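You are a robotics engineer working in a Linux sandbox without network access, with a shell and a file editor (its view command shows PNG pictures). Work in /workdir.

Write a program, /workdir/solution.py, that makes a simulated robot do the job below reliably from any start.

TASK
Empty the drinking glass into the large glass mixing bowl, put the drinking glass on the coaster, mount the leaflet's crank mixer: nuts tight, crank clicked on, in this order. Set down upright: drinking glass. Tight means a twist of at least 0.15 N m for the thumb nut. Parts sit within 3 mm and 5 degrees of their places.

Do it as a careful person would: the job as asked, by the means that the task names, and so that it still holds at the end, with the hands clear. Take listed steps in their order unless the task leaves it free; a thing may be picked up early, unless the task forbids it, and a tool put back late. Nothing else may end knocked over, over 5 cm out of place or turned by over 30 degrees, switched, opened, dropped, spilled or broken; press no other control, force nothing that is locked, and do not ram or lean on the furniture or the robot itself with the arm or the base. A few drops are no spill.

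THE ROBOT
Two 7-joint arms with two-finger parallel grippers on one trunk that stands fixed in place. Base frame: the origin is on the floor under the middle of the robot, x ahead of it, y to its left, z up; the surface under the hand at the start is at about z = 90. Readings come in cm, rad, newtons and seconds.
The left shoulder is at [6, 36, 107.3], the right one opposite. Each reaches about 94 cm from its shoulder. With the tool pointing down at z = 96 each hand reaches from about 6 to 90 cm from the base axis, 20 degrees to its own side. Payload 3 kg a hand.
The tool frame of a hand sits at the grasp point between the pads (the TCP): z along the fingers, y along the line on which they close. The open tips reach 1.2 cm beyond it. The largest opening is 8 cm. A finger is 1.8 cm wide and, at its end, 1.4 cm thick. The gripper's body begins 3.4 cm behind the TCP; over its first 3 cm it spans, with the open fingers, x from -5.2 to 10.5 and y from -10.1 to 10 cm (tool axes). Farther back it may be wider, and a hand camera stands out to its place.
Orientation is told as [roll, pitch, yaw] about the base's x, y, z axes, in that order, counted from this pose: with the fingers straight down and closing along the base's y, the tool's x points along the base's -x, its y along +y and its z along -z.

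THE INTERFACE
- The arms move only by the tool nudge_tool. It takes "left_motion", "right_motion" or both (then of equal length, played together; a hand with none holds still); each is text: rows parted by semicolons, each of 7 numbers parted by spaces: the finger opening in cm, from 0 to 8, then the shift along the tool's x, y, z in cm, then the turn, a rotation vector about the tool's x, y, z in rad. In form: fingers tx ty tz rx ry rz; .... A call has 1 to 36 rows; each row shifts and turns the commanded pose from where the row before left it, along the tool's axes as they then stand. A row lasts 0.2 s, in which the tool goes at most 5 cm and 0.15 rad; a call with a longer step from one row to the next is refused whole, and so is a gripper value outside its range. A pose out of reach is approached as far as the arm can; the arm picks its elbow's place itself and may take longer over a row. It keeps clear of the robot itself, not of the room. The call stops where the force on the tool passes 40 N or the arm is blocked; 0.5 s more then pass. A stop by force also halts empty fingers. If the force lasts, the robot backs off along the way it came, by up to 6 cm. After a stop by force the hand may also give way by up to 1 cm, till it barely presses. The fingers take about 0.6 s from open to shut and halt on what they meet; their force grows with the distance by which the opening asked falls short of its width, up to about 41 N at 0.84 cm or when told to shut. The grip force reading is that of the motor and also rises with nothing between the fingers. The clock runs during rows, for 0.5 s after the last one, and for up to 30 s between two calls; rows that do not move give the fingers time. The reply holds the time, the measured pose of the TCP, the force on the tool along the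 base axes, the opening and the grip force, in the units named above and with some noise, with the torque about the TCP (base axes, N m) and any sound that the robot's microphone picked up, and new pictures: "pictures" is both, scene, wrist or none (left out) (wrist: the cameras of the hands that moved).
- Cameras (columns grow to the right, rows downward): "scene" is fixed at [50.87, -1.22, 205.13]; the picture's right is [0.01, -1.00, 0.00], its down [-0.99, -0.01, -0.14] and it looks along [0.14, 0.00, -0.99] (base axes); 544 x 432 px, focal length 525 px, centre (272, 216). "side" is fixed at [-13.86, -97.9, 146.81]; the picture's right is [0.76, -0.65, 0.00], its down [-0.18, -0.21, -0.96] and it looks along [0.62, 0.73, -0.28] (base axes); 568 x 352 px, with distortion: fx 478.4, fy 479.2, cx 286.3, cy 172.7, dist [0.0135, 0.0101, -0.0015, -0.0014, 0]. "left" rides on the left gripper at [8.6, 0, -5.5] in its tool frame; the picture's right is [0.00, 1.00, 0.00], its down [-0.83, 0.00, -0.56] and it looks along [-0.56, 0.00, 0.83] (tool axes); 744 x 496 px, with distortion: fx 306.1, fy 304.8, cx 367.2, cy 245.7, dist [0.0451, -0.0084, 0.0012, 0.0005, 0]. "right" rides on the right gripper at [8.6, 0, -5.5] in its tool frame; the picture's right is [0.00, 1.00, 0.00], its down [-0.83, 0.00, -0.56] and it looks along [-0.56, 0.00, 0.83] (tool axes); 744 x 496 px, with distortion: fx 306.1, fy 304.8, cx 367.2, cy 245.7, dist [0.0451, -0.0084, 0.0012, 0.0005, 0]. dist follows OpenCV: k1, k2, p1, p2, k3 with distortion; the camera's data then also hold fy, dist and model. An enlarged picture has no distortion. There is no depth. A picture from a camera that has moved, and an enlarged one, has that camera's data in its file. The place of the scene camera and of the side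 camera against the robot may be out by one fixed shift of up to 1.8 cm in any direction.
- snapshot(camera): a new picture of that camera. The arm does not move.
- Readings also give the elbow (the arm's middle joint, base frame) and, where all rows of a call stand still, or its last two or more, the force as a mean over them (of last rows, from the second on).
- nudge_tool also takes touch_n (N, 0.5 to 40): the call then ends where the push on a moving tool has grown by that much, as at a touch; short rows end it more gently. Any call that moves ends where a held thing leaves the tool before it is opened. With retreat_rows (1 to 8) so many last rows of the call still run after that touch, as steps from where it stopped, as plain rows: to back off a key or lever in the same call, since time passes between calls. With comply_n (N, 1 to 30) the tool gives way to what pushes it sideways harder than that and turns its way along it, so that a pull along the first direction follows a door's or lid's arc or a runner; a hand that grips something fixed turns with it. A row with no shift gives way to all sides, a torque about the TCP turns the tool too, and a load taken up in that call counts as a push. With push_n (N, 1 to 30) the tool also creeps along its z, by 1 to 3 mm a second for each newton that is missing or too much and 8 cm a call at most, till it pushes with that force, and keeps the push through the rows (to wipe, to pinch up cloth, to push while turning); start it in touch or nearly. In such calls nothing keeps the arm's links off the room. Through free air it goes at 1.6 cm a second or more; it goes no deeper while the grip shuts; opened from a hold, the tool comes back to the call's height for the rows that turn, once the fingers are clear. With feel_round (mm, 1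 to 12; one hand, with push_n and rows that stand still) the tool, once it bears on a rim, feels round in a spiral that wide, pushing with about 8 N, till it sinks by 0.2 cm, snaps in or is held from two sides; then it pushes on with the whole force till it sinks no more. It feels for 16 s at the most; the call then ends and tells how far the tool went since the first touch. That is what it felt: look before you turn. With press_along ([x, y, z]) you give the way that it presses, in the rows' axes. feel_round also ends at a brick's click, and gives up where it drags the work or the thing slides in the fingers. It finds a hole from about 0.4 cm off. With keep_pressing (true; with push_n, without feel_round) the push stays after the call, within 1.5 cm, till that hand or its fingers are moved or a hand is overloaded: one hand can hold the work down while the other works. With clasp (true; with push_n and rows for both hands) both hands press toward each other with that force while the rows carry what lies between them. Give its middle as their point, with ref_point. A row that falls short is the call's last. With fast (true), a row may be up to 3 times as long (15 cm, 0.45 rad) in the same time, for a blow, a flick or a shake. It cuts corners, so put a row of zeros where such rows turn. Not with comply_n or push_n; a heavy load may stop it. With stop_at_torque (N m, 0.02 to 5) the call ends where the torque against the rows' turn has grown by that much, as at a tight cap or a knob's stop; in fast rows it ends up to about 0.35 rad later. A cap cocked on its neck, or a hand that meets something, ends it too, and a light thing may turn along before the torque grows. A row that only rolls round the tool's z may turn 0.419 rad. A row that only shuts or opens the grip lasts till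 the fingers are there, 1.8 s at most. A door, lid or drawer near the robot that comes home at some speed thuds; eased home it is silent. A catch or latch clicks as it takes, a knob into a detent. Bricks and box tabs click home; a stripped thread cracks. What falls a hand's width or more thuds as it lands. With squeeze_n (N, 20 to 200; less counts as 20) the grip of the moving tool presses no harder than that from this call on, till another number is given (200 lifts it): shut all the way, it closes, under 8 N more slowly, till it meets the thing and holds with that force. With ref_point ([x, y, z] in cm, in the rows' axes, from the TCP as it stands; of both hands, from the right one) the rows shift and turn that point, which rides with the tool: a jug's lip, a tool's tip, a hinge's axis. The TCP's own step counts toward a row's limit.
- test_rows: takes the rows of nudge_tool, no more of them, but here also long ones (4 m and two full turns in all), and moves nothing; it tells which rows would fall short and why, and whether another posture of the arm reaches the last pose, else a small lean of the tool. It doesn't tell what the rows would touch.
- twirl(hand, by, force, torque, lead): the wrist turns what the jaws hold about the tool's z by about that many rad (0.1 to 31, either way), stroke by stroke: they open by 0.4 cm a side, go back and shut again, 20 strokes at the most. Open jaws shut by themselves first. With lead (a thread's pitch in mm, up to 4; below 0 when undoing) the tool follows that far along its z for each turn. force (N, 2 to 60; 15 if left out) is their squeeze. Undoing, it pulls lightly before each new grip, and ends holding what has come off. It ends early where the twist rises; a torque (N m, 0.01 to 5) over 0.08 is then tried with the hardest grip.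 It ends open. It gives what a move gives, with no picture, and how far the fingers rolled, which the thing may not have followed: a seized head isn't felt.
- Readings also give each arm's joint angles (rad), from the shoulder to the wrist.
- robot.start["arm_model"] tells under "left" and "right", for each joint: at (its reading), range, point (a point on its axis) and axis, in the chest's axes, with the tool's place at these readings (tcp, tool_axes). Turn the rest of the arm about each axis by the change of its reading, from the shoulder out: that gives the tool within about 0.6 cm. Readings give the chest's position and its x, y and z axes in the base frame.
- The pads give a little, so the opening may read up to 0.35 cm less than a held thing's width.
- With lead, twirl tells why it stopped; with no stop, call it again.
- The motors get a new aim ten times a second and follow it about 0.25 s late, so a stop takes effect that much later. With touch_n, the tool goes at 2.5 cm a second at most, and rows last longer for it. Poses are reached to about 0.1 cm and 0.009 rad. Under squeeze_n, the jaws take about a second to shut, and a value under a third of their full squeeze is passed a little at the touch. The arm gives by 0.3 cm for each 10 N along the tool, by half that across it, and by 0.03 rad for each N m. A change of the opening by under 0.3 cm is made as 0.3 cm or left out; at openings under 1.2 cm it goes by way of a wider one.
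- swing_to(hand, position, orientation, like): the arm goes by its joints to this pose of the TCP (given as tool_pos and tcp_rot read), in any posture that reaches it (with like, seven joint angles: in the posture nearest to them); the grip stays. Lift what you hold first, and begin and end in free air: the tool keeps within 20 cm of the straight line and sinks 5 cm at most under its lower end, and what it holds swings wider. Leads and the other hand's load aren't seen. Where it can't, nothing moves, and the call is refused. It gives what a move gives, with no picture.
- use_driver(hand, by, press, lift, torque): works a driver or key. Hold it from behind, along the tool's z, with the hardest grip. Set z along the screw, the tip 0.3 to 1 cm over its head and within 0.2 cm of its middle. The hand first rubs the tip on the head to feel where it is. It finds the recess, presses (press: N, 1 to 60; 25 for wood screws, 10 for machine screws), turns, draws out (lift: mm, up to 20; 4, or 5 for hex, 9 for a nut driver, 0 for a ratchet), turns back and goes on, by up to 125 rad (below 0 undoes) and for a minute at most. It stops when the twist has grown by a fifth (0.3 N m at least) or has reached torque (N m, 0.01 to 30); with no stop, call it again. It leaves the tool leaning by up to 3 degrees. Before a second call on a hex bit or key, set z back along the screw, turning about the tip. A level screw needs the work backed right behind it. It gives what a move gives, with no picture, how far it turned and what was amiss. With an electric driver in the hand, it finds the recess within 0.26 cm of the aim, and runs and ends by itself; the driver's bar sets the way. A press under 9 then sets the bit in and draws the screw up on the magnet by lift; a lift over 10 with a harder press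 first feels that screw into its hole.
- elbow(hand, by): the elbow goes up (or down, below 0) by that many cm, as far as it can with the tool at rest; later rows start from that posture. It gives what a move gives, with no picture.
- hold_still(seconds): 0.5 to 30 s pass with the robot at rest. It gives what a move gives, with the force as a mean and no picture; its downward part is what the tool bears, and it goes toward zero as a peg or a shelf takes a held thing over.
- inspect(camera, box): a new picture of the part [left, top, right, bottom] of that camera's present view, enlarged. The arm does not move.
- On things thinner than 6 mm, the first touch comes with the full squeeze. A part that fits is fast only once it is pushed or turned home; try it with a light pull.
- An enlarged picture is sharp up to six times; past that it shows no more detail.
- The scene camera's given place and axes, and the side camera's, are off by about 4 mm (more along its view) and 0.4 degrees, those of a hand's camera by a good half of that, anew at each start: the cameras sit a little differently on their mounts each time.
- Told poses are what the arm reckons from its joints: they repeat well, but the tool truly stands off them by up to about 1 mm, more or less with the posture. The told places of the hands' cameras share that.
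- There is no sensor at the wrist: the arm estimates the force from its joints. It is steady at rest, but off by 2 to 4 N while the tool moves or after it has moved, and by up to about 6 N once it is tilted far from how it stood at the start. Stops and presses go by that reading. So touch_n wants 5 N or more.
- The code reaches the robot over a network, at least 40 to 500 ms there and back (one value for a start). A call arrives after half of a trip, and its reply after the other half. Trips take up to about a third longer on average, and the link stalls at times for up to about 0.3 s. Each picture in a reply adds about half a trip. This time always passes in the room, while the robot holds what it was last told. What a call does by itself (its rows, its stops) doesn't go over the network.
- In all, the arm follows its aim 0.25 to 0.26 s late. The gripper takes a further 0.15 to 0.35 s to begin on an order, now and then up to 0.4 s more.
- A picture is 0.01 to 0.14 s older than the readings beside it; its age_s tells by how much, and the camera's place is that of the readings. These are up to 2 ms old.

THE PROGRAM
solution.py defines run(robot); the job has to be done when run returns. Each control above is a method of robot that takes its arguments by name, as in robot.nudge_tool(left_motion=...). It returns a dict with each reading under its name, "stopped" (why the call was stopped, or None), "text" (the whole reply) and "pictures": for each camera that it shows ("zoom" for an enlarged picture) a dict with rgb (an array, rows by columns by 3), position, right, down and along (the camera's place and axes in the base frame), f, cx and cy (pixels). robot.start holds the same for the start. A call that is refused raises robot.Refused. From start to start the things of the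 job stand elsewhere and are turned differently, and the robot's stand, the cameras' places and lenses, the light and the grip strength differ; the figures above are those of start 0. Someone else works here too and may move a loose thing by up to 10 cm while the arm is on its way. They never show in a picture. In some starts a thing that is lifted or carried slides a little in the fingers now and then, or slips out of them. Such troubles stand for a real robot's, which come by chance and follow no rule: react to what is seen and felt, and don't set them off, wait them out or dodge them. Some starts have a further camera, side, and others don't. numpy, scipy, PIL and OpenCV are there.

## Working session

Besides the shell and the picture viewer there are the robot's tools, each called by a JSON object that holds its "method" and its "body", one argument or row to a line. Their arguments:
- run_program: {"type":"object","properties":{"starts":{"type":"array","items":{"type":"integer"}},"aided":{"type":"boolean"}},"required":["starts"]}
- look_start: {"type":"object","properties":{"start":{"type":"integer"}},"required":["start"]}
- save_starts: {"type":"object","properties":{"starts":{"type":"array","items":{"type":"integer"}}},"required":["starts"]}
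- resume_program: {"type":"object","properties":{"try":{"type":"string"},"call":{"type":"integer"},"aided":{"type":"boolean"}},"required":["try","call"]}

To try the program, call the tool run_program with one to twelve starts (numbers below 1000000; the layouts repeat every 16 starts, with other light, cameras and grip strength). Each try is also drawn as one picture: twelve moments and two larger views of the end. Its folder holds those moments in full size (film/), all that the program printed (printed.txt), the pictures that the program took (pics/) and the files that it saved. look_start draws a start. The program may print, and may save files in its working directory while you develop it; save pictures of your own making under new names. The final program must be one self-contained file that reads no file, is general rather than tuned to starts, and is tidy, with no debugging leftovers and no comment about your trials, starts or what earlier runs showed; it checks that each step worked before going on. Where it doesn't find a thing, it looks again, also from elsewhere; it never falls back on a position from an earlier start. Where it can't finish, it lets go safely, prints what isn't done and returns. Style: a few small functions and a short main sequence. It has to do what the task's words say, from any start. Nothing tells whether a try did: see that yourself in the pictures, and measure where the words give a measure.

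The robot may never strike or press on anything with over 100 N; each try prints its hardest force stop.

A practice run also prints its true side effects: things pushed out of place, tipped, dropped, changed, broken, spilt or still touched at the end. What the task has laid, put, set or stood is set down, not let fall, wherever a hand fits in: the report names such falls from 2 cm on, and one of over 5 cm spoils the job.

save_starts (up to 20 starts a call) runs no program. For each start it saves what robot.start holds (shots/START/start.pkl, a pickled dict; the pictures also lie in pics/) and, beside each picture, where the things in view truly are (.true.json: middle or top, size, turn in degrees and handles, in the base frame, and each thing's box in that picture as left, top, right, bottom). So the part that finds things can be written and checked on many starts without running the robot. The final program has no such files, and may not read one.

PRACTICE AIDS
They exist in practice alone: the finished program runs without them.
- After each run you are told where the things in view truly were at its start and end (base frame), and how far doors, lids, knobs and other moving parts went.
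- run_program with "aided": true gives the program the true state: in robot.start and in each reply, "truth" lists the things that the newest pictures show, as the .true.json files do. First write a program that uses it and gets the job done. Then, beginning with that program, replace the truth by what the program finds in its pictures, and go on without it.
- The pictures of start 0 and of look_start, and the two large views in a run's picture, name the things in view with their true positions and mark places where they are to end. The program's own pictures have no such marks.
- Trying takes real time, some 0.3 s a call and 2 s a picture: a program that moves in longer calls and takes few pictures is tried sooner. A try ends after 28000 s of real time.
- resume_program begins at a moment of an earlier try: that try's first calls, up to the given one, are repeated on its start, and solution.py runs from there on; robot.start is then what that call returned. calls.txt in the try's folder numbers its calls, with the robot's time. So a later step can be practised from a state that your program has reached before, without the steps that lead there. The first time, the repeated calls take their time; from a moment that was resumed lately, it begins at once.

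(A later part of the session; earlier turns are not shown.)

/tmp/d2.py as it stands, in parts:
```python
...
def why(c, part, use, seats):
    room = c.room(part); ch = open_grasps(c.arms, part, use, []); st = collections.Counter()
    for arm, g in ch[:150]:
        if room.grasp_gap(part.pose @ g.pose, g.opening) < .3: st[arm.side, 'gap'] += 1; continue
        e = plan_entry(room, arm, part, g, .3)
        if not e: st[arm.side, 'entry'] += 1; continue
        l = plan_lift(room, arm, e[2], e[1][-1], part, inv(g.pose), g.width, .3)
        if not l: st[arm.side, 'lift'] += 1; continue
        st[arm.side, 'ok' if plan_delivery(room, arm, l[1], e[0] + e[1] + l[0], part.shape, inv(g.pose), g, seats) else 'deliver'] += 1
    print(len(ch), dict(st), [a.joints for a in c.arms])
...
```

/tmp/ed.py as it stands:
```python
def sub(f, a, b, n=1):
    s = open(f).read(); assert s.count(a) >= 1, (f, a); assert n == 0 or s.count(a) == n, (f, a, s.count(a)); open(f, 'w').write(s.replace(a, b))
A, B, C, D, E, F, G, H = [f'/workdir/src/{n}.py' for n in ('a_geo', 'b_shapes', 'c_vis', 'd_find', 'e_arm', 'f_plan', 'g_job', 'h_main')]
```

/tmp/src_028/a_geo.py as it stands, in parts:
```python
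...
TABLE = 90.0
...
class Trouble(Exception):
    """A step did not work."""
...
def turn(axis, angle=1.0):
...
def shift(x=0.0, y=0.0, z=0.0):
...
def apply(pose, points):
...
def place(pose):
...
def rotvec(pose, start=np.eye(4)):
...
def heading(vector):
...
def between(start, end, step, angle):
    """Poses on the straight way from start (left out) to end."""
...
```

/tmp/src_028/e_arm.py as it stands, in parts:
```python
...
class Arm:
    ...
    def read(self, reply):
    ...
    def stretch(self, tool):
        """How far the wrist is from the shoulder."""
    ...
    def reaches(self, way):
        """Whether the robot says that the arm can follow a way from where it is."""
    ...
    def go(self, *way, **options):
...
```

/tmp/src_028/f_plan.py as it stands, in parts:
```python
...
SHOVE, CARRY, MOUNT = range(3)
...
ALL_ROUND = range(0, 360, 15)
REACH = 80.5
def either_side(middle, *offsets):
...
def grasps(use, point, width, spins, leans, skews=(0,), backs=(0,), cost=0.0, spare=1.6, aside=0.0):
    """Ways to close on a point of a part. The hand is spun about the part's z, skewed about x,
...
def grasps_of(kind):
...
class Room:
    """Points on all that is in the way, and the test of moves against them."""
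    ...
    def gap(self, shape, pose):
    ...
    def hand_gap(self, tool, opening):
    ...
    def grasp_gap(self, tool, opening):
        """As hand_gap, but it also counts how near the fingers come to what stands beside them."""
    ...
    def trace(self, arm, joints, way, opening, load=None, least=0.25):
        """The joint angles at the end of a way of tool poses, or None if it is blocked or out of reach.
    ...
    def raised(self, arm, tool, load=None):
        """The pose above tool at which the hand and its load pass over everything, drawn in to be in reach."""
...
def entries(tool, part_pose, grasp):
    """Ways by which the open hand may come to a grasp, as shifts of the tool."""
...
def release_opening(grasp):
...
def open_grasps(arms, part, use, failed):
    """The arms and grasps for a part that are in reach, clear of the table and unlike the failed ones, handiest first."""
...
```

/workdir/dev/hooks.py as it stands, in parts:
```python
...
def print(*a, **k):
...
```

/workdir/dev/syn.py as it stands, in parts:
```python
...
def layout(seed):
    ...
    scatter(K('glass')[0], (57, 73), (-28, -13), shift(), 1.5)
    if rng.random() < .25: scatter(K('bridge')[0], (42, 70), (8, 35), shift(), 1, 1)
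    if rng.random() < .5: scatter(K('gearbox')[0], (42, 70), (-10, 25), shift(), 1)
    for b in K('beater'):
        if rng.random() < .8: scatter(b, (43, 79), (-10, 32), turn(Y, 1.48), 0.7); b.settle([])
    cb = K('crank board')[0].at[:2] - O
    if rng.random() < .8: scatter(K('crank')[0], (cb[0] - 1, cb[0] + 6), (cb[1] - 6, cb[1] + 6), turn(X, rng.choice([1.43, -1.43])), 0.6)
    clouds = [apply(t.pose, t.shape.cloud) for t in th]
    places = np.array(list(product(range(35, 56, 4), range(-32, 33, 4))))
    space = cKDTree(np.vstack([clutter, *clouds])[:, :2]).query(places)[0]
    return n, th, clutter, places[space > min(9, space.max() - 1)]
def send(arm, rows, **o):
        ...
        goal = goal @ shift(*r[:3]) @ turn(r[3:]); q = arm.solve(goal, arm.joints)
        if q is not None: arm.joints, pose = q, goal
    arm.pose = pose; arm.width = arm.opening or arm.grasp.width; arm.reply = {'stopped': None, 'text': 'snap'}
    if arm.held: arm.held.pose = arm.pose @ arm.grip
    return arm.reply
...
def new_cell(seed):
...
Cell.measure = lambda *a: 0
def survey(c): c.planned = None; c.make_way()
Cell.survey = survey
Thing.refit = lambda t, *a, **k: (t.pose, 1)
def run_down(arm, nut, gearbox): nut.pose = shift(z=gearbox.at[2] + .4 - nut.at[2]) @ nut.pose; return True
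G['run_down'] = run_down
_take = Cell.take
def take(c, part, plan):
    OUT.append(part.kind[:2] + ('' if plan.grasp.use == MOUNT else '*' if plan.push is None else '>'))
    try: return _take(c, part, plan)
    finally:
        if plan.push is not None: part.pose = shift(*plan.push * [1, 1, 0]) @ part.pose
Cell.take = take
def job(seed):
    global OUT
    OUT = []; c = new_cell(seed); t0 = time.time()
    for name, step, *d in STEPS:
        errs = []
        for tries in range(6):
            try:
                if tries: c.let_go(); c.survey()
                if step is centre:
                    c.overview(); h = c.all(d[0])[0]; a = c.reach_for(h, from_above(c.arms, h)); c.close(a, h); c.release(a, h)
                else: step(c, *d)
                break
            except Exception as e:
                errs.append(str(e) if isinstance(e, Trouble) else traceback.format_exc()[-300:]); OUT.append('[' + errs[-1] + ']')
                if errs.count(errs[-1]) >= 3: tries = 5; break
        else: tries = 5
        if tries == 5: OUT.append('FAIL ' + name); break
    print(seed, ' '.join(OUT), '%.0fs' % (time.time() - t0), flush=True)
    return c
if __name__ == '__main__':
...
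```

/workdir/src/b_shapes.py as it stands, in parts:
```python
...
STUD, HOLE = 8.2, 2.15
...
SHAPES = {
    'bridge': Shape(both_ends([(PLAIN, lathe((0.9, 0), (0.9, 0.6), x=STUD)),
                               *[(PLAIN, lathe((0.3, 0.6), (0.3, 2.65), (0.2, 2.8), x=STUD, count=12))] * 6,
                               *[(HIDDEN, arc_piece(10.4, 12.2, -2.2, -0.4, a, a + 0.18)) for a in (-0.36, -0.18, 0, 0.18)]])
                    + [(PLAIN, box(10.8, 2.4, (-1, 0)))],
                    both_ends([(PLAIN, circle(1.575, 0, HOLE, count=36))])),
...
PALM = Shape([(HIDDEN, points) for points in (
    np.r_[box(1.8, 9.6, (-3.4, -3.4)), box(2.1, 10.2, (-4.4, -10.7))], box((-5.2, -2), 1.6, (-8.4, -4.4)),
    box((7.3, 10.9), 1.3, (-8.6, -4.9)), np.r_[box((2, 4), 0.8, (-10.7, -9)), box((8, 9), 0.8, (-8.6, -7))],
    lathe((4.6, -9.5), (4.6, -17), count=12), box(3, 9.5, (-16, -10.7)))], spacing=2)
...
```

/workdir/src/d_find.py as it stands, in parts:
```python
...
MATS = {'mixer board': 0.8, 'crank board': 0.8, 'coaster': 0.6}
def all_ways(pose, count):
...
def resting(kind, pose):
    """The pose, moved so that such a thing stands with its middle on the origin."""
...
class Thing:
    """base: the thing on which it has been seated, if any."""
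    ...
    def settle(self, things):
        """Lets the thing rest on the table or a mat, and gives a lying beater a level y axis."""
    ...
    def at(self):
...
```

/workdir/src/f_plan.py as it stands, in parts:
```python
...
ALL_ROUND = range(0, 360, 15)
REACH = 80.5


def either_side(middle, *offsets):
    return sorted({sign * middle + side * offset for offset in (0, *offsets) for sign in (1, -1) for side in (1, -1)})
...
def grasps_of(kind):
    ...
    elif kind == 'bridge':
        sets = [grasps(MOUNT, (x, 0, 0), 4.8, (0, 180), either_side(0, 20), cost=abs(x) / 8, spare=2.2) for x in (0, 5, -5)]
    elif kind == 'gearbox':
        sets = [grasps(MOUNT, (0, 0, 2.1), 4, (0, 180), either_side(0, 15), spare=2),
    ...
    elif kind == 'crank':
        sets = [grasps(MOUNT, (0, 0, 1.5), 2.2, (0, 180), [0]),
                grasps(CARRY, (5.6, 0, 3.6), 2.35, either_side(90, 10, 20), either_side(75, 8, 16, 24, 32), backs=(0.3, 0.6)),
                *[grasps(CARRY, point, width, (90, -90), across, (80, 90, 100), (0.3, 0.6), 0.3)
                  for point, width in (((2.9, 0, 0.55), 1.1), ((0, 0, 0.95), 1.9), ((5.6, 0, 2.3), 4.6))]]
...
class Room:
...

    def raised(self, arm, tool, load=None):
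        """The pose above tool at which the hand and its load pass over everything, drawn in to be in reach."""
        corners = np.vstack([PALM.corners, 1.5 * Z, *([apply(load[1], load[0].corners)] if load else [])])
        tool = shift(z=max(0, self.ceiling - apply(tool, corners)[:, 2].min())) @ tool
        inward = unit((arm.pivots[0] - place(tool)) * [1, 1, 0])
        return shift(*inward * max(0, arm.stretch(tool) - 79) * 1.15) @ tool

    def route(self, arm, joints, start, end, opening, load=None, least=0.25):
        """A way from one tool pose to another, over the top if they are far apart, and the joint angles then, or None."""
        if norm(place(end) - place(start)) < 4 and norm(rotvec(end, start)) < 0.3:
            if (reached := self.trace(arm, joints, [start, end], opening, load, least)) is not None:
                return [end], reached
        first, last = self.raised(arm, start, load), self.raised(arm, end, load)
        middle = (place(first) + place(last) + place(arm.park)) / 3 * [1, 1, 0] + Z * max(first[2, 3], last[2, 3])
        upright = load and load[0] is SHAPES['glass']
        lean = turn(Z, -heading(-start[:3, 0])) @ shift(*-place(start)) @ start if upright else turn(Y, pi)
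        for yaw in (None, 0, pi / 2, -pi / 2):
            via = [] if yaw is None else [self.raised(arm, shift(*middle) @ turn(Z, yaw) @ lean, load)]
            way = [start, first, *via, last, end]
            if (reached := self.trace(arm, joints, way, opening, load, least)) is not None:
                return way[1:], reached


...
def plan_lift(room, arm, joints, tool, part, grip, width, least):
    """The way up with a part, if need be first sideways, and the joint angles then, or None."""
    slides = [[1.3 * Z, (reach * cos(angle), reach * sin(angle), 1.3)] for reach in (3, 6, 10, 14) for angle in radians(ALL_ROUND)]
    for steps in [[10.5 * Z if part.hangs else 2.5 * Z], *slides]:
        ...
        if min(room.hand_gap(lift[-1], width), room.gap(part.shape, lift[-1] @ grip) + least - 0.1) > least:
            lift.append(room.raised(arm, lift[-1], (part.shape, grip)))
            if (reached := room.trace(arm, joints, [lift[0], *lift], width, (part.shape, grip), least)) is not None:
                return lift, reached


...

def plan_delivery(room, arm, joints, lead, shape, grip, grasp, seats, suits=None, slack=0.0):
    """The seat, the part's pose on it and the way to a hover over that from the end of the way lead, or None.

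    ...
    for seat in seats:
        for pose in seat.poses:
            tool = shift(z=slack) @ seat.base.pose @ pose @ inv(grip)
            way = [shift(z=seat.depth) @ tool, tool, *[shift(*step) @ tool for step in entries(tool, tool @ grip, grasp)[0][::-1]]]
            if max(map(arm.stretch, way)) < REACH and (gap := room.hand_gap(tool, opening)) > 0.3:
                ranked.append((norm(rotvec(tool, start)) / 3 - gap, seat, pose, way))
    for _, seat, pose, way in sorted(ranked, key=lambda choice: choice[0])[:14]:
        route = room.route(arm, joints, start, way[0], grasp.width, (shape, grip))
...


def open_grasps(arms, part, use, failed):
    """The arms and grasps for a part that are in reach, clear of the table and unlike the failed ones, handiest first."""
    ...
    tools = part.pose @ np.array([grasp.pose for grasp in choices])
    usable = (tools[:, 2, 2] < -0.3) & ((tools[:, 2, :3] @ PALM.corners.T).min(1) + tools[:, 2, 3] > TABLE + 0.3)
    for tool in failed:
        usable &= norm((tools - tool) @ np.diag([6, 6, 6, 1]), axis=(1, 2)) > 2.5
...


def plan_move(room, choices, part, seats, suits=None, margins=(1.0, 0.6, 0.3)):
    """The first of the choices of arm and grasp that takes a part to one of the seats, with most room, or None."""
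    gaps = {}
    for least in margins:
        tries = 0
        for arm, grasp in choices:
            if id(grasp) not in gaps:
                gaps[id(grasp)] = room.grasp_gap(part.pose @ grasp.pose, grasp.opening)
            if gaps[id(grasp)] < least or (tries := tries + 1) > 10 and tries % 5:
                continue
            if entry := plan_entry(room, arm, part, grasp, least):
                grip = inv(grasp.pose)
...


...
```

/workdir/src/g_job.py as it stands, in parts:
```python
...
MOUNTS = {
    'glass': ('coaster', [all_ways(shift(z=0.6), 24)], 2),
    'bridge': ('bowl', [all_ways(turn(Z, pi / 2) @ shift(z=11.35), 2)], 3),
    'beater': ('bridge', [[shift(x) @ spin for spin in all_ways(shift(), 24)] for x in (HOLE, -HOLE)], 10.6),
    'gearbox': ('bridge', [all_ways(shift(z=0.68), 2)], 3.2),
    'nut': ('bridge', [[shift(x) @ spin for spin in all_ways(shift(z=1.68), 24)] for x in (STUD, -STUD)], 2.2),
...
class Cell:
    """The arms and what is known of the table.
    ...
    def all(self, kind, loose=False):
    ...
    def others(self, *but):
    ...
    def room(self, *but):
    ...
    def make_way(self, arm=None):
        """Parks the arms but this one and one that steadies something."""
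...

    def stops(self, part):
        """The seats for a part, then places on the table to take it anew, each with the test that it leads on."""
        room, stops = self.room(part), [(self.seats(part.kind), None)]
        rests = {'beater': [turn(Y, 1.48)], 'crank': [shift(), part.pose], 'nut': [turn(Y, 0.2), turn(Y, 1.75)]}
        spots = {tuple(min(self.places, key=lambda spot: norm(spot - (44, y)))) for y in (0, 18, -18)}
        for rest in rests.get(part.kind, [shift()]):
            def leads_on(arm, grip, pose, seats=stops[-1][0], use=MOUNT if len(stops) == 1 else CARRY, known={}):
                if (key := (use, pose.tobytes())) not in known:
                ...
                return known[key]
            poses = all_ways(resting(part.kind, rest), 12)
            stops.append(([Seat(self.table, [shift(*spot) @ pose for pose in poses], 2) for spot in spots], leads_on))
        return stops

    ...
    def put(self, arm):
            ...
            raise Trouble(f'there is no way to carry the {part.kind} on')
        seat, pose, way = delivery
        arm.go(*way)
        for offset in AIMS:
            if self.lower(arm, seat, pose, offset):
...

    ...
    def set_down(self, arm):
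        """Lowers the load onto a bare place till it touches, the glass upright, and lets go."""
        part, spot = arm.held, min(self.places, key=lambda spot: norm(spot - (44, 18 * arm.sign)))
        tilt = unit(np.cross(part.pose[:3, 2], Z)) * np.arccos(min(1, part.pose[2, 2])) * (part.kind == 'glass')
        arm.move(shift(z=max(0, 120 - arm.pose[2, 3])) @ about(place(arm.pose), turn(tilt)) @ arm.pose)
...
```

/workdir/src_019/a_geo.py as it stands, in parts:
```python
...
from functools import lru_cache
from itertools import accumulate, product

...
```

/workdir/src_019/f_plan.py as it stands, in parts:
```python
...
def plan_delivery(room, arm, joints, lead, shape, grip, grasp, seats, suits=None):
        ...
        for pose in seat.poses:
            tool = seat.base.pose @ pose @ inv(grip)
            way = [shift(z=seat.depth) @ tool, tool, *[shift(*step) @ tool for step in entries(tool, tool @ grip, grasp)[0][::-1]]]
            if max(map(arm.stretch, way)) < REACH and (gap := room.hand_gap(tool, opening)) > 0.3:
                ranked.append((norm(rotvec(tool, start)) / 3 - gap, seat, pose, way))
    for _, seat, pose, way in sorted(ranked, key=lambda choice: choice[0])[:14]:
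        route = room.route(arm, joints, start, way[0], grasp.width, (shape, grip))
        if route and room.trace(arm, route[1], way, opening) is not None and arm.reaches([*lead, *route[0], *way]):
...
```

```bash
cd /workdir; python - <<'EOF'
exec(open('/tmp/ed.py').read())
sub(F, '''    def raised(self, arm, tool, load=None):
        """The pose above tool at which the hand and its load pass over everything, drawn in to be in reach."""
        corners = np.vstack([PALM.corners, 1.5 * Z, *([apply(load[1], load[0].corners)] if load else [])])
        tool = shift(z=max(0, self.ceiling - apply(tool, corners)[:, 2].min())) @ tool
''', '''    def raised(self, arm, tool, load=None, level=None):
        """The pose above tool at which the hand and its load pass over a level, or else everything, drawn in to be in reach."""
        corners = np.vstack([PALM.corners, 1.5 * Z, *([apply(load[1], load[0].corners)] if load else [])])
        tool = shift(z=max(0, (level or self.ceiling) - apply(tool, corners)[:, 2].min())) @ tool
''')
sub(F, '''    def route(self, arm, joints, start, end, opening, load=None, least=0.25):
        """A way from one tool pose to another, over the top if they are far apart, and the joint angles then, or None."""
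        if norm(place(end) - place(start)) < 4 and norm(rotvec(end, start)) < 0.3:
            if (reached := self.trace(arm, joints, [start, end], opening, load, least)) is not None:
                return [end], reached
        first, last = self.raised(arm, start, load), self.raised(arm, end, load)
        middle = (place(first) + place(last) + place(arm.park)) / 3 * [1, 1, 0] + Z * max(first[2, 3], last[2, 3])
        upright = load and load[0] is SHAPES['glass']
        lean = turn(Z, -heading(-start[:3, 0])) @ shift(*-place(start)) @ start if upright else turn(Y, pi)
        for yaw in (None, 0, pi / 2, -pi / 2):
            via = [] if yaw is None else [self.raised(arm, shift(*middle) @ turn(Z, yaw) @ lean, load)]
            way = [start, first, *via, last, end]
            if (reached := self.trace(arm, joints, way, opening, load, least)) is not None:
                return way[1:], reached
''', '''    def ways(self, arm, start, end, opening, load):
        """Ways between two tool poses: straight if they are near, with a load low over a free table, or over the top."""
        if norm(place(end) - place(start)) < 4 and norm(rotvec(end, start)) < 0.3:
            yield [end]
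        if load and max(start[2, 3], end[2, 3]) < self.ceiling:
            first, last = self.raised(arm, start, load, LOW), self.raised(arm, end, load, LOW)
            if all(min(self.hand_gap(pose, opening), self.gap(load[0], pose @ load[1])) > 1.4
                   for pose in between(first, last, 2, 0.15)):
                yield [first, last, end]
        first, last = self.raised(arm, start, load), self.raised(arm, end, load)
        yield [first, last, end]
        middle = (place(first) + place(last) + place(arm.park)) / 3 * [1, 1, 0] + Z * max(first[2, 3], last[2, 3])
        upright = load and load[0] is SHAPES['glass']
        lean = turn(Z, -heading(-start[:3, 0])) @ shift(*-place(start)) @ start if upright else turn(Y, pi)
        for yaw in (0, pi / 2, -pi / 2):
            yield [first, self.raised(arm, shift(*middle) @ turn(Z, yaw) @ lean, load), last, end]

    def route(self, arm, joints, start, end, opening, load=None, least=0.25):
        """The first way from one tool pose to another that is free and in reach, and the joint angles then, or None."""
        for way in self.ways(arm, start, end, opening, load):
            if (reached := self.trace(arm, joints, [start, *way], opening, load, least)) is not None:
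                return way, reached
''')
sub(F, "REACH = 80.5\n", "REACH = 80.5\n# A load at this level clears all that lies flat on the table.\nLOW = TABLE + 6.5\n")
sub(F, '''            lift.append(room.raised(arm, lift[-1], (part.shape, grip)))
            if (reached := room.trace(arm, joints, [lift[0], *lift], width, (part.shape, grip), least)) is not None:
                return lift, reached
''', '''            low, high = [room.raised(arm, lift[-1], load, level) for level in (LOW, None)]
            reached = room.trace(arm, joints, [lift[0], *lift, low], width, load, least)
            if reached is not None and room.trace(arm, reached, [low, high], width, load, least) is not None:
                return [*lift, low], reached
''')
sub(F, '''    """The way up with a part, if need be first sideways, and the joint angles then, or None."""
''', '''    """The way up off the table with a part, if need be first sideways, and the joint angles then, or None."""
    load = part.shape, grip
''')
sub(F, '''            tool = shift(z=slack) @ seat.base.pose @ pose @ inv(grip)
            way = [shift(z=seat.depth) @ tool, tool, *[shift(*step) @ tool for step in entries(tool, tool @ grip, grasp)[0][::-1]]]
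            if max(map(arm.stretch, way)) < REACH and (gap := room.hand_gap(tool, opening)) > 0.3:
                ranked.append((norm(rotvec(tool, start)) / 3 - gap, seat, pose, way))
''', '''            tool = seat.base.pose @ pose @ inv(grip)
            way = [shift(*step) @ tool for step in (seat.depth * Z, slack * Z, *entries(tool, tool @ grip, grasp)[0][::-1])]
            if max(map(arm.stretch, way)) < REACH + slack and (gap := room.hand_gap(way[1], opening)) > 0.3:
                effort = norm(rotvec(tool, start)) / 3 + norm(place(tool - start)) / 80 - place(tool @ grip)[0] / 30
                ranked.append((effort - gap, seat, pose, way))
''')
sub(F, '''        sets = [grasps(MOUNT, (x, 0, 0), 4.8, (0, 180), either_side(0, 20), cost=abs(x) / 8, spare=2.2) for x in (0, 5, -5)]
''', '''        sets = [*[grasps(MOUNT, (x, 0, 0), 4.8, (0, 180), either_side(0, 20), cost=abs(x) / 8, spare=2.2) for x in (0, 5, -5)],
                *[grasps(CARRY, (x, 0, 2), 0.6, ALL_ROUND, either_side(0, 20)) for x in (STUD, -STUD)]]
''')
sub(G, "        spots = {tuple(min(self.places, key=lambda spot: norm(spot - (44, y)))) for y in (0, 18, -18)}\n",
       "        spots = {self.bare_place(*wish) for wish in ((56, 0), (52, 18), (52, -18), (42, 0))}\n")
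sub(G, "    def stops(self, part):", '''    def bare_place(self, x, y):
        return tuple(min(self.places, key=lambda spot: norm(spot - (x, y))))

    def stops(self, part):''')
sub(G, "        part, spot = arm.held, min(self.places, key=lambda spot: norm(spot - (44, 18 * arm.sign)))\n", "        part, spot = arm.held, self.bare_place(46, 18 * arm.sign)\n")
sub(G, "        seat, pose, way = delivery\n        arm.go(*way)\n", "        seat, pose, way = delivery\n        arm.go(*way, step=2.5)\n")
sub(D, "product(range(35, 56, 4), range(-32, 33, 4))", "product(range(35, 58, 2), range(-32, 33, 2))")
s = open('/workdir/dev/syn.py').read()
s = s.replace("product(range(35, 56, 4), range(-32, 33, 4))", "product(range(35, 58, 2), range(-32, 33, 2))")
s = s.replace("        if q is not None: arm.joints, pose = q, goal\n", "        if q is not None: arm.joints, pose = q, goal\n        elif arm.stretch(goal) < 83 and arm.stretch(goal) > 78: pose = goal\n")
s = s.replace('''    try: return _take(c, part, plan)
''', '''    try:
        arm = _take(c, part, plan)
        if part.kind != 'glass' and c.drops < 3 and c.rng.random() < DROP: drop(c, arm, part)
        return arm
''')
s = s.replace("Cell.take = take\n", '''Cell.take = take
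DROP = float(os.environ.get('DROP', 0))
RESTS = {'beater': [turn(Y, 1.48)], 'nut': [turn(Y, a) for a in (pi, pi, .78, pi / 2)], 'crank': [shift(), turn(X, 1.43), turn(X, -1.43)], 'bridge': [shift()], 'gearbox': [shift()]}
def lay(c, t, pose):
    mats = [m for m in c.things if m.kind in MATS]; t.pose = pose
    if any((abs(apply(inv(m.pose), apply(pose, t.shape.corners))[:, :2]) < m.shape.corners.max(0)[:2]).all(1).any() for m in mats): t.pose = shift(z=.8) @ pose
def drop(c, arm, part):
    c.drops += 1; arm.held = None; at = part.middle[:2]; rest = RESTS[part.kind][c.rng.integers(len(RESTS[part.kind]))]
    for k in range(500):
        lay(c, part, shift(*at + c.rng.normal(0, 4 + k / 50, 2), TABLE) @ resting(part.kind, turn(Z, c.rng.uniform(-pi, pi) * (.3 if part.kind == 'bridge' else 1)) @ rest))
        pts = apply(part.pose, part.shape.cloud); oth = np.vstack([c.clutter] + [(lambda p: p[p[:, 2] > 90.9] if t.kind in MATS else p)(apply(t.pose, t.shape.cloud)) for t in c.others(part)])
        if cKDTree(oth).query(pts)[0].min() > .6 and pts[:, 0].min() > 31 and all(norm(pts[:, :2] - t.at[:2], axis=1).min() > 7 for t in c.things if 'bowl' in t.kind): break
    if part.kind == 'beater': part.settle([])
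    raise Trouble('dropped %d t%.0f' % (c.drops, np.degrees(np.arccos(np.clip(part.pose[2, 2], -1, 1)))))
_put = Cell.put
def put(c, arm):
    part = arm.held; _put(c, arm)
    if part.kind == 'nut' and part.at[2] < 95 and part.pose[2, 2] > .95: part.pose = shift(*part.middle[:2], TABLE)
Cell.put = put
''')
s = s.replace("    OUT = []; c = new_cell(seed); t0 = time.time()\n", "    OUT = []; c = new_cell(seed); t0 = time.time(); c.drops = 0; c.rng = np.random.default_rng(seed)\n")
s = s.replace("def survey(c): c.planned = None; c.make_way()", """def survey(c):
    c.planned = None; c.make_way()
    places = np.array(list(product(range(35, 58, 2), range(-32, 33, 2))))
    space = cKDTree(np.vstack([c.clutter, *[apply(t.pose, t.shape.cloud) for t in c.others()]])[:, :2]).query(places)[0]; c.places = places[space > min(9, space.max() - 1)]""")
s = s.replace("for tries in range(6):", "for tries in range(9):").replace("tries = 5", "tries = 8").replace("tries == 5", "tries == 8")
open('/workdir/dev/syn.py', 'w').write(s)
EOF
cd dev; (DROP=0.3 OMP_NUM_THREADS=1 timeout 280 python syn.py "range(200,230)" > /tmp/syn2.txt 2>&1 &); OMP_NUM_THREADS=1 timeout 280 python syn.py "[0,3,12,16,19,52,57,76,78,100,106,115]" | cut -c1-250; sleep 5; cut -c1-330 /tmp/syn2.txt
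```

```text
0 gl br be be* be ge nu nu cr* cr 18s
200 gl br be [no hand can get at the beater] be* [dropped 1 t85] be* be ge [dropped 2 t0] ge [dropped 3 t0] ge nu nu cr* cr* cr 30s
201 gl br be* be [no hand can get at the beater] be ge nu nu [dropped 1 t45] nu cr* [dropped 2 t82] cr* [dropped 3 t82] cr* cr* cr 12s
202 gl br [no hand can get at the beater] be be* be ge nu nu cr* cr [dropped 1 t82] cr* cr 14s
203 gl br be be [dropped 1 t85] be* be [dropped 2 t85] be [dropped 3 t85] be ge nu nu cr* cr 8s
204 gl br* br [no hand can get at the beater] be* be [dropped 1 t85] be [dropped 2 t85] be [dropped 3 t85] be be* be ge nu nu cr* cr 19s
205 gl br be [dropped 1 t85] be* [dropped 2 t85] be* be [no hand can get at the beater] [no hand can get at the beater] [no hand can get at the beater] FAIL hang the second beater 28s
206 gl br be be ge nu nu [dropped 1 t180] [no hand can get at the nut] [no hand can get at the nut] [no hand can get at the nut] FAIL put the second nut on 108s
207 gl br [dropped 1 t0] br be* be be* be ge nu nu [dropped 2 t90] [no hand can get at the nut] [no hand can get at the nut] [no hand can get at the nut] FAIL put the second nut on 8s
208 gl br be* be [dropped 1 t85] be [no hand can get at the beater] be ge [dropped 2 t0] ge [dropped 3 t0] ge nu nu cr* cr* cr 10s
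209 gl br [dropped 1 t0] br be* be [dropped 2 t85] be* be [dropped 3 t85] be [no hand can get at the beater] be ge nu nu cr* cr* cr [the left arm fell short: out of reach] 12s
210 gl br be* be [no hand can get at the beater] be* be [dropped 1 t85] be ge nu nu cr* cr* cr 16s
```

```bash
cd /workdir/dev; cat > /tmp/d4.py <<'EOF'
import sys; sys.path.insert(0, '/workdir/dev')
from syn import *
import syn, collections
gs = grasps_of('nut'); print(len(gs), collections.Counter(g.use for g in gs))
for tilt in (180, 142, 100, 90, 45, 11):
    t = Thing('nut', shift(48, -15, TABLE) @ resting('nut', turn(Y, radians(tilt))))
    room = Room([Thing('bowl', shift(90, 60, TABLE))], np.zeros((0, 3)))
    out = collections.defaultdict(list)
    for g in gs:
        T = t.pose @ g.pose
        if T[2, 2] < -.3 and room.hand_gap(T, g.opening) > .3:
            lean = np.degrees(np.arccos(np.clip(-g.pose[2, 2], -1, 1))); side = np.sign(g.pose[2, 0])
            out[int(round(lean) * (side or 1))].append(round(float(room.hand_gap(T, g.opening)), 1))
    print(tilt, {k: (len(v), max(v)) for k, v in sorted(out.items())})
EOF
OMP_NUM_THREADS=1 python /tmp/d4.py; cat > /tmp/d5.py <<'EOF'
import sys; sys.path.insert(0, '/workdir/dev')
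import faulthandler; faulthandler.dump_traceback_later(40, exit=True)
from syn import *
job(3)
EOF
OMP_NUM_THREADS=1 python /tmp/d5.py 2>&1 | cut -c1-120 | head -20
```

```text
1620 Counter({1: 1440, 2: 180})
180 {-154: (12, 1.5), 154: (12, 1.3)}
142 {-154: (6, 1.5), -150: (6, 1.5), -146: (6, 1.5), 146: (6, 1.5), 150: (6, 1.5), 154: (6, 1.5)}
100 {-74: (6, 1.5), -68: (6, 1.5), -64: (6, 1.5), -60: (6, 1.5), -56: (6, 1.5), -52: (6, 1.1), -46: (2, 0.4), 68: (4, 0.6), 74: (6, 1.5), 146: (6, 1.4), 150: (6, 0.9), 154: (2, 0.4)}
90 {-74: (6, 1.5), -68: (6, 1.5), -64: (6, 1.5), -60: (6, 1.5), -56: (6, 1.5), -52: (6, 1.5), -46: (6, 1.5), 60: (6, 0.9), 64: (6, 1.5), 68: (6, 1.5), 74: (6, 1.5)}
45 {-74: (5, 1.3), -68: (6, 1.5), -64: (6, 1.5), -60: (6, 1.5), -56: (6, 1.5), -52: (6, 1.5), -46: (6, 1.5), -30: (1, 1.5), -20: (1, 1.5), -10: (1, 1.5), 20: (1, 1.5), 30: (1, 1.5), 46: (6, 1.5), 52: (6, 1.5), 56: (6, 1.5), 60: (6, 1.5), 64: (6, 1.5), 68: (6, 1.5), 74: (5, 1.5)}
11 {-30: (3, 1.5), -20: (6, 1.5), -10: (8, 1.5), 0: (2, 1.5), 10: (8, 1.5), 20: (6, 1.5), 30: (4, 1.5), 46: (11, 1.5), 52: (6, 1.5), 56: (6, 1.5), 60: (6, 1.0), 64: (2, 0.5)}
Timeout (0:00:40)!
Thread 0x00007f9dc2aaa780 (most recent call first):
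  <invalid frame>
```

```bash
cd /workdir; python - <<'EOF'
exec(open('/tmp/ed.py').read())
sub(G, """        rests = {'beater': [turn(Y, 1.48)], 'crank': [shift(), part.pose], 'nut': [turn(Y, 0.2), turn(Y, 1.75)]}
""", "")
sub(G, "        for rest in rests.get(part.kind, [shift()]):\n", "        for poses in rests(part):\n")
sub(G, "            poses = all_ways(resting(part.kind, rest), 12)\n", "")
sub(F, "def plan_delivery(", '''def rests(part):
    """Sets of poses in which a part may be put by on the table, each one a step further from how it is mounted."""
    if part.kind == 'nut':
        return [[shift(z=z) @ pose @ spin for pose in all_ways(resting('nut', turn(Y, tilt)), 12) for spin in all_ways(shift(), 12)]
                for tilt, z in ((0.2, 0), (1.75, 0.5))]
    poses = {'beater': [turn(Y, 1.48)], 'crank': [shift(), part.pose]}.get(part.kind, [shift()])
    return [all_ways(resting(part.kind, pose), 12) for pose in poses]


def above_table(tools):
    """Which of the tool poses point downward enough and keep the hand's body off the table."""
    return (tools[:, 2, 2] < -0.25) & ((tools[:, 2, :3] @ PALM.corners.T).min(1) + tools[:, 2, 3] > TABLE + 0.3)


def plan_delivery(''')
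sub(F, """        for pose in seat.poses:
            tool = seat.base.pose @ pose @ inv(grip)
""", """        tools = seat.base.pose @ seat.poses @ inv(grip)
        for pose, tool in compress(zip(seat.poses, tools), above_table(shift(z=slack) @ tools)):
""")
sub(F, "    usable = (tools[:, 2, 2] < -0.3) & ((tools[:, 2, :3] @ PALM.corners.T).min(1) + tools[:, 2, 3] > TABLE + 0.3)\n", "    usable = above_table(tools)\n")
sub(A, "from itertools import accumulate, product", "from itertools import accumulate, compress, product")
EOF
cd dev; cat > /tmp/d6.py <<'EOF'
import sys; sys.path.insert(0, '/workdir/dev')
import cProfile, pstats, signal
from syn import *
def stop(*a): raise KeyboardInterrupt
signal.signal(signal.SIGALRM, stop); signal.alarm(int(sys.argv[2]))
import syn
p = cProfile.Profile()
try: p.runcall(job, int(sys.argv[1]))
except KeyboardInterrupt: print(syn.OUT)
pstats.Stats(p).sort_stats('cumtime').print_stats(18)
EOF
(DROP=0.3 OMP_NUM_THREADS=1 timeout 200 python syn.py "[206,207,205]" > /tmp/syn2.txt 2>&1 &); OMP_NUM_THREADS=1 python /tmp/d6.py 3 60 | cut -c1-130 | grep -v "^$"; cut -c1-330 /tmp/syn2.txt
```

```text
['gl', 'br*', 'br', 'be', 'be*', 'be', 'ge', 'nu', 'nu']
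         21719540 function calls (21719393 primitive calls) in 60.000 seconds
   Ordered by: cumulative time
   List reduced from 313 to 18 due to restriction <18>
   ncalls  tottime  percall  cumtime  percall filename:lineno(function)
        1    0.000    0.000   60.000   60.000 /workdir/dev/syn.py:103(job)
        8    0.000    0.000   56.577    7.072 solution:1542(mount)
       10    0.000    0.000   56.093    5.609 solution:1497(fetch)
       10    0.002    0.000   55.544    5.554 solution:1280(plan)
    35/14    0.039    0.001   42.235    3.017 solution:1016(plan_move)
   166/87    0.117    0.001   37.131    0.427 solution:981(plan_delivery)
     2058    0.196    0.000   29.997    0.015 solution:882(trace)
      758    0.026    0.000   28.475    0.038 solution:920(route)
    20611    2.778    0.000   19.641    0.001 solution:673(solve)
    91714    4.749    0.000   15.203    0.000 solution:862(gap)
   125957    7.595    0.000   14.987    0.000 solution:139(distance)
       38    0.020    0.001   12.450    0.328 solution:1000(open_grasps)
        6    0.037    0.006   12.411    2.069 solution:817(grasps_of)
    17204    0.427    0.000   12.177    0.001 solution:811(spares)
    34457    0.130    0.000   11.935    0.000 solution:870(hand_gap)
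  1170370    8.056    0.000    8.056    0.000 {method 'reduce' of 'numpy.ufunc' objects}
      173    0.005    0.000    6.992    0.040 solution:939(plan_entry)
      213    0.027    0.000    6.072    0.029 /workdir/dev/syn.py:51(reaches)
```

```bash
cd /workdir/dev; OMP_NUM_THREADS=1 python /tmp/d6.py 3 200 | cut -c1-130 | grep -v "^$" | head -14; cut -c1-330 /tmp/syn2.txt
```

```text
['gl', 'br*', 'br', 'be', 'be*', 'be', 'ge', 'nu', 'nu', 'cr*', 'cr*', 'cr*', 'cr*', 'cr*', 'cr*', 'cr*']
         95884070 function calls (95883267 primitive calls) in 200.000 seconds
   Ordered by: cumulative time
   List reduced from 313 to 18 due to restriction <18>
   ncalls  tottime  percall  cumtime  percall filename:lineno(function)
        1    0.000    0.000  200.000  200.000 /workdir/dev/syn.py:103(job)
        8    0.001    0.000  197.312   24.664 solution:1542(mount)
       17    0.001    0.000  196.212   11.542 solution:1497(fetch)
       17    0.005    0.000  195.304   11.488 solution:1280(plan)
   190/35    0.163    0.001  182.489    5.214 solution:1016(plan_move)
 1246/645    0.508    0.000  151.446    0.235 solution:981(plan_delivery)
    10818    0.792    0.000  128.208    0.012 solution:882(trace)
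     3518    0.131    0.000  116.730    0.033 solution:920(route)
   114861   12.106    0.000   87.799    0.001 solution:673(solve)
```

```bash
cd /workdir/dev; cat > /tmp/d7.py <<'EOF'
import sys; sys.path.insert(0, '/workdir/dev')
from syn import *
import syn
kind = sys.argv[2]
def td(T): return f"{place(T).round(0)} lean {np.degrees(np.arccos(-T[2,2])):.0f} yaw {np.degrees(heading(-T[:3,0])):.0f}"
def pdsc(P): return f"{place(P).round(0)} x{P[:3,0].round(1)} z{P[:3,2].round(1)}"
_plan = Cell.plan
def plan(c, parts, *a):
    t = time.time(); r = _plan(c, parts, *a)
    if parts[0].kind == kind: print('plan %.0fs' % (time.time() - t), [pdsc(p.pose) for p in parts], r and (r[1].arm.side, r[1].grasp.use, r[1].grasp.width, td(r[1].entry[-1])), flush=True)
    return r
Cell.plan = plan
_lower = Cell.lower
def lower(c, arm, seat, pose, *a):
    if arm.held.kind == kind: print('   lower', seat.base.kind, pdsc(seat.base.pose @ pose), td(seat.base.pose @ pose @ inv(arm.grip)), flush=True)
    return _lower(c, arm, seat, pose, *a)
Cell.lower = lower
job(int(sys.argv[1]))
EOF
(DROP=0.3 OMP_NUM_THREADS=1 timeout 130 python /tmp/d7.py 206 nut > /tmp/o2.txt 2>&1 &); OMP_NUM_THREADS=1 timeout 130 python /tmp/d7.py 3 crank | cut -c1-200; cut -c1-200 /tmp/o2.txt
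```

```text
plan 27s ['[ 63. -20.  92.] x[0.3 1.  0. ] z[-0.9  0.3  0.1]'] ('right', 1, 2.35, '[ 61. -13.  93.] lean 7 yaw -17')
   lower coaster [52. -7. 91.] x[0.3 1.  0. ] z[-0.9  0.3  0.1] [50. -1. 92.] lean 7 yaw -17
plan 15s ['[52. -7. 91.] x[0.3 1.  0. ] z[-0.9  0.3  0.1]'] ('left', 1, 2.35, '[50. -1. 92.] lean 1 yaw -17')
   lower coaster [52. -7. 91.] x[0.3 1.  0. ] z[-0.9  0.3  0.1] [50. -1. 92.] lean 1 yaw -17
plan 14s ['[52. -7. 91.] x[0.3 1.  0. ] z[-0.9  0.3  0.1]'] ('left', 1, 2.35, '[50. -1. 92.] lean 1 yaw -17')
   lower coaster [52. -7. 91.] x[0.3 1.  0. ] z[-0.9  0.3  0.1] [50. -1. 92.] lean 1 yaw -17
plan 14s ['[52. -7. 91.] x[0.3 1.  0. ] z[-0.9  0.3  0.1]'] ('left', 1, 2.35, '[50. -1. 92.] lean 1 yaw -17')
   lower coaster [52. -7. 91.] x[0.3 1.  0. ] z[-0.9  0.3  0.1] [50. -1. 92.] lean 1 yaw -17
plan 15s ['[52. -7. 91.] x[0.3 1.  0. ] z[-0.9  0.3  0.1]'] ('left', 1, 2.35, '[50. -1. 92.] lean 1 yaw -17')
   lower coaster [52. -7. 91.] x[0.3 1.  0. ] z[-0.9  0.3  0.1] [50. -1. 92.] lean 1 yaw -17
plan 15s ['[52. -7. 91.] x[0.3 1.  0. ] z[-0.9  0.3  0.1]'] ('left', 1, 2.35, '[50. -1. 92.] lean 1 yaw -17')
   lower coaster [52. -7. 91.] x[0.3 1.  0. ] z[-0.9  0.3  0.1] [50. -1. 92.] lean 1 yaw -17
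plan 1s ['[ 57. -22.  91.] x[1. 0. 0.] z[0. 0. 1.]', '[ 50. -18.  91.] x[ 1. -0.  0.] z[0. 0. 1.]'] ('right', 2, 2.65, '[ 57. -22.  92.] lean 0 yaw -30')
   lower bridge [ 65.  -3. 103.] x[1. 0. 0.] z[0. 0. 1.] [ 65.  -3. 104.] lean 0 yaw -30
plan 0s ['[ 50. -18.  91.] x[ 1. -0.  0.] z[0. 0. 1.]'] ('right', 2, 2.65, '[ 50. -18.  92.] lean 0 yaw 49')
```

```bash
cd /workdir/dev; cat > /tmp/d8.py <<'EOF'
import sys; sys.path.insert(0, '/workdir/dev')
sys.path.insert(0, '/tmp')
from syn import *
from d2 import why
c = new_cell(14); bowl = c.all('bowl')[0]
br, ge, nut = c.all('bridge')[0], c.all('gearbox')[0], c.all('nut')[0]
br.pose = bowl.pose @ MOUNTS['bridge'][1][0][0]; br.base = bowl; ge.pose = br.pose @ shift(z=.68); ge.base = br
c.survey(); print([c.bare_place(*w) for w in ((56, 0), (52, 18), (52, -18), (42, 0))])
for tilt, z, level in ((100, .5, 1), (90, 0, 1), (180, 0, 2)):
    for yaw in (0, 100, 200):
        nut.pose = shift(43, -3, TABLE + z) @ resting('nut', turn(Z, radians(yaw)) @ turn(Y, radians(tilt)))
        t = time.time(); print(tilt, yaw, end=' '); why(c, nut, CARRY, c.stops(nut)[level][0]); print('   %.0fs' % (time.time() - t))
EOF
sed -i 's/print(len(ch), dict(st), .*/print(len(ch), dict(st), end="")/; s/ch\[:150\]/ch[:40]/' /tmp/d2.py; OMP_NUM_THREADS=1 timeout 250 python /tmp/d8.py
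```

```text
[(np.int64(45), np.int64(0)), (np.int64(45), np.int64(10)), (np.int64(37), np.int64(-18)), (np.int64(41), np.int64(0))]
100 0 144 {('right', 'deliver'): 14, ('left', 'deliver'): 11, ('right', 'gap'): 7, ('right', 'entry'): 4, ('left', 'gap'): 3, ('left', 'entry'): 1}   1s
100 100 144 {('left', 'deliver'): 18, ('right', 'deliver'): 19, ('left', 'entry'): 3}   2s
100 200 144 {('left', 'deliver'): 21, ('right', 'entry'): 19}   6s
90 0 132 {('left', 'deliver'): 15, ('right', 'deliver'): 18, ('left', 'entry'): 2, ('left', 'gap'): 1, ('right', 'entry'): 2, ('right', 'gap'): 2}   1s
90 100 132 {('left', 'deliver'): 16, ('right', 'deliver'): 18, ('left', 'ok'): 3, ('right', 'ok'): 1, ('left', 'lift'): 1, ('left', 'entry'): 1}   3s
90 200 132 {('left', 'deliver'): 18, ('right', 'deliver'): 12, ('left', 'ok'): 3, ('right', 'entry'): 7}   3s
180 0 600 {('left', 'gap'): 19, ('right', 'gap'): 21}   0s
180 100 600 {('left', 'gap'): 18, ('right', 'gap'): 22}   0s
180 200 600 {('left', 'gap'): 18, ('right', 'gap'): 22}   0s
```

```bash
cd /workdir; python - <<'EOF'
exec(open('/tmp/ed.py').read())
s = open(F).read()
a, b = s.index('def rests(part):'), s.index('def open_grasps(')
s = s[:a] + '''def rests(part):
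    """Sets of poses in which a part may be put by on the table, each one a step further from how it is mounted."""
    if part.kind == 'nut':
        return [[shift(z=z) @ pose @ spin for tilt in tilts for pose in all_ways(resting('nut', turn(Y, tilt)), 12)
                 for spin in all_ways(shift(), 12)] for tilts, z in (((0.2, 0.78), 0), ([1.75], 0.5))]
    poses = {'beater': [turn(Y, 1.48)], 'crank': [shift(), part.pose]}.get(part.kind, [shift()])
    return [all_ways(resting(part.kind, pose), 12) for pose in poses]


def above_table(tools):
    """Which of the tool poses point downward enough and keep the hand's body off the table."""
    return (tools[:, 2, 2] < -0.25) & ((tools[:, 2, :3] @ PALM.corners.T).min(1) + tools[:, 2, 3] > TABLE + 0.3)


def landings(room, arm, grasp, grip, seats, slack=0.0):
    """Where a hand can put its load: its gap there, the seat, the load's pose on that, and the way down and off again.

    slack: how far above the seat the hand may have to stop."""
    for seat in seats:
        tools = seat.base.pose @ seat.poses @ inv(grip)
        for pose, tool in compress(zip(seat.poses, tools), above_table(shift(z=slack) @ tools)):
            steps = seat.depth * Z, slack * Z, *entries(tool, tool @ grip, grasp)[0][::-1]
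            way = [shift(*step) @ tool for step in steps]
            if max(map(arm.stretch, way)) < REACH + slack and (gap := room.hand_gap(way[1], release_opening(grasp))) > 0.3:
                yield gap, seat, pose, way


def plan_delivery(room, arm, joints, lead, shape, grip, grasp, seats, suits=None, slack=0.0):
    """The seat, the part's pose on it and the way to a hover over that from the end of the way lead, or None."""
    def effort(gap, seat, pose, way):
        # A place far from the table's edge is worth a longer way.
        return norm(rotvec(way[1], lead[-1])) / 3 + norm(place(way[1] - lead[-1])) / 80 - place(way[1] @ grip)[0] / 30 - gap
    for _, seat, pose, way in sorted(landings(room, arm, grasp, grip, seats, slack), key=lambda choice: effort(*choice))[:14]:
        route = room.route(arm, joints, lead[-1], way[0], grasp.width, (shape, grip))
        if route and room.trace(arm, route[1], way, release_opening(grasp)) is not None and arm.reaches([*lead, *route[0], *way]):
            if not suits or suits(arm, grip, seat.base.pose @ pose):
                return seat, pose, route[0]


''' + s[b:]
open(F, 'w').write(s)
sub(F, '''    gaps = {}
    for least in margins:
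        tries = 0
        for arm, grasp in choices:
            if id(grasp) not in gaps:
                gaps[id(grasp)] = room.grasp_gap(part.pose @ grasp.pose, grasp.opening)
            if gaps[id(grasp)] < least or (tries := tries + 1) > 10 and tries % 5:
                continue
''', '''    @lru_cache(None)
    def gap_of(index):
        arm, grasp = choices[index]
        gap = room.grasp_gap(part.pose @ grasp.pose, grasp.opening)
        return gap if gap > 0 and any(landings(room, arm, grasp, inv(grasp.pose), seats)) else -1
    for least in margins:
        tries = 0
        for index, (arm, grasp) in enumerate(choices):
            if gap_of(index) < least or (tries := tries + 1) > 10 and tries % 5:
                continue
''')
sub(F, "        sets = [grasps(MOUNT, (0, 0, 1.5), 2.2, (0, 180), [0]),\n", "        sets = [grasps(MOUNT, (0, 0, 1.5), 2.2, (0, 180), [0]),\n                *[grasps(MOUNT, (0, 0, 1.4), 2.2, [spin], [lean], cost=1) for spin, lean in ((0, -14), (180, 14))],\n")
EOF
cd dev; (DROP=0.3 OMP_NUM_THREADS=1 timeout 170 python /tmp/d7.py 206 nut > /tmp/o2.txt 2>&1 &); OMP_NUM_THREADS=1 timeout 170 python /tmp/d7.py 3 crank | cut -c1-200; sleep 20; cut -c1-200 /tmp/o2.txt
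```

```text
plan 24s ['[ 63. -20.  92.] x[0.3 1.  0. ] z[-0.9  0.3  0.1]'] ('right', 1, 2.35, '[ 61. -13.  93.] lean 7 yaw -17')
   lower coaster [52. -7. 91.] x[0.3 1.  0. ] z[-0.9  0.3  0.1] [50. -1. 92.] lean 7 yaw -17
plan 15s ['[52. -7. 91.] x[0.3 1.  0. ] z[-0.9  0.3  0.1]'] ('left', 1, 2.35, '[50. -1. 92.] lean 1 yaw -17')
   lower coaster [52. -7. 91.] x[0.3 1.  0. ] z[-0.9  0.3  0.1] [50. -1. 92.] lean 1 yaw -17
plan 16s ['[52. -7. 91.] x[0.3 1.  0. ] z[-0.9  0.3  0.1]'] ('left', 1, 2.35, '[50. -1. 92.] lean 1 yaw -17')
   lower coaster [52. -7. 91.] x[0.3 1.  0. ] z[-0.9  0.3  0.1] [50. -1. 92.] lean 1 yaw -17
plan 14s ['[52. -7. 91.] x[0.3 1.  0. ] z[-0.9  0.3  0.1]'] ('left', 1, 2.35, '[50. -1. 92.] lean 1 yaw -17')
   lower coaster [52. -7. 91.] x[0.3 1.  0. ] z[-0.9  0.3  0.1] [50. -1. 92.] lean 1 yaw -17
plan 13s ['[52. -7. 91.] x[0.3 1.  0. ] z[-0.9  0.3  0.1]'] ('left', 1, 2.35, '[50. -1. 92.] lean 1 yaw -17')
   lower coaster [52. -7. 91.] x[0.3 1.  0. ] z[-0.9  0.3  0.1] [50. -1. 92.] lean 1 yaw -17
plan 13s ['[52. -7. 91.] x[0.3 1.  0. ] z[-0.9  0.3  0.1]'] ('left', 1, 2.35, '[50. -1. 92.] lean 1 yaw -17')
   lower coaster [52. -7. 91.] x[0.3 1.  0. ] z[-0.9  0.3  0.1] [50. -1. 92.] lean 1 yaw -17
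plan 17s ['[52. -7. 91.] x[0.3 1.  0. ] z[-0.9  0.3  0.1]'] ('left', 1, 2.35, '[50. -1. 92.] lean 1 yaw -17')
   lower coaster [52. -7. 91.] x[0.3 1.  0. ] z[-0.9  0.3  0.1] [50. -1. 92.] lean 1 yaw -17
plan 17s ['[52. -7. 91.] x[0.3 1.  0. ] z[-0.9  0.3  0.1]'] ('left', 1, 2.35, '[50. -1. 92.] lean 1 yaw -17')
   lower coaster [52. -7. 91.] x[0.3 1.  0. ] z[-0.9  0.3  0.1] [50. -1. 92.] lean 1 yaw -17
plan 1s ['[ 57. -22.  91.] x[1. 0. 0.] z[0. 0. 1.]', '[ 50. -18.  91.] x[ 1. -0.  0.] z[0. 0. 1.]'] ('right', 2, 2.65, '[ 57. -22.  92.] lean 0 yaw -30')
   lower bridge [ 65.  -3. 103.] x[1. 0. 0.] z[0. 0. 1.] [ 65.  -3. 104.] lean 0 yaw -30
plan 0s ['[ 50. -18.  91.] x[ 1. -0.  0.] z[0. 0. 1.]'] ('right', 2, 2.65, '[ 50. -18.  92.] lean 0 yaw 49')
plan 1s ['[ 43. -18.  92.] x[ 0.7 -0.7 -0. ] z[-0.  0. -1.]'] ('left', 1, 2.65, '[ 42. -18.  92.] lean 26 yaw -17')
   lower coaster [40. -8. 92.] x[-0.1 -0.5 -0.9] z[-0.9  0.5 -0.2] [40. -8. 92.] lean 54 yaw -30
plan 0s ['[40. -8. 92.] x[-0.1 -0.5 -0.9] z[-0.9  0.5 -0.2]'] ('left', 1, 2.65, '[39. -8. 92.] lean 26 yaw -30')
   lower coaster [40. -8. 90.] x[-0.8 -0.1 -0.6] z[-0.6  0.4  0.7] [39. -8. 92.] lean 29 yaw -30
plan 0s ['[40. -8. 90.] x[-0.8 -0.1 -0.6] z[-0.6  0.4  0.7]'] ('left', 2, 2.65, '[39. -8. 92.] lean 25 yaw -30')
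   lower bridge [ 65.  13. 103.] x[-1.   0.3  0. ] z[0. 0. 1.] [ 65.  13. 105.] lean 20 yaw -45
206 gl br be be ge nu nu [dropped 1 t180] nu* nu* nu cr* [dropped 2 t82] cr* cr* [dropped 3 t82] cr* cr 18s
```

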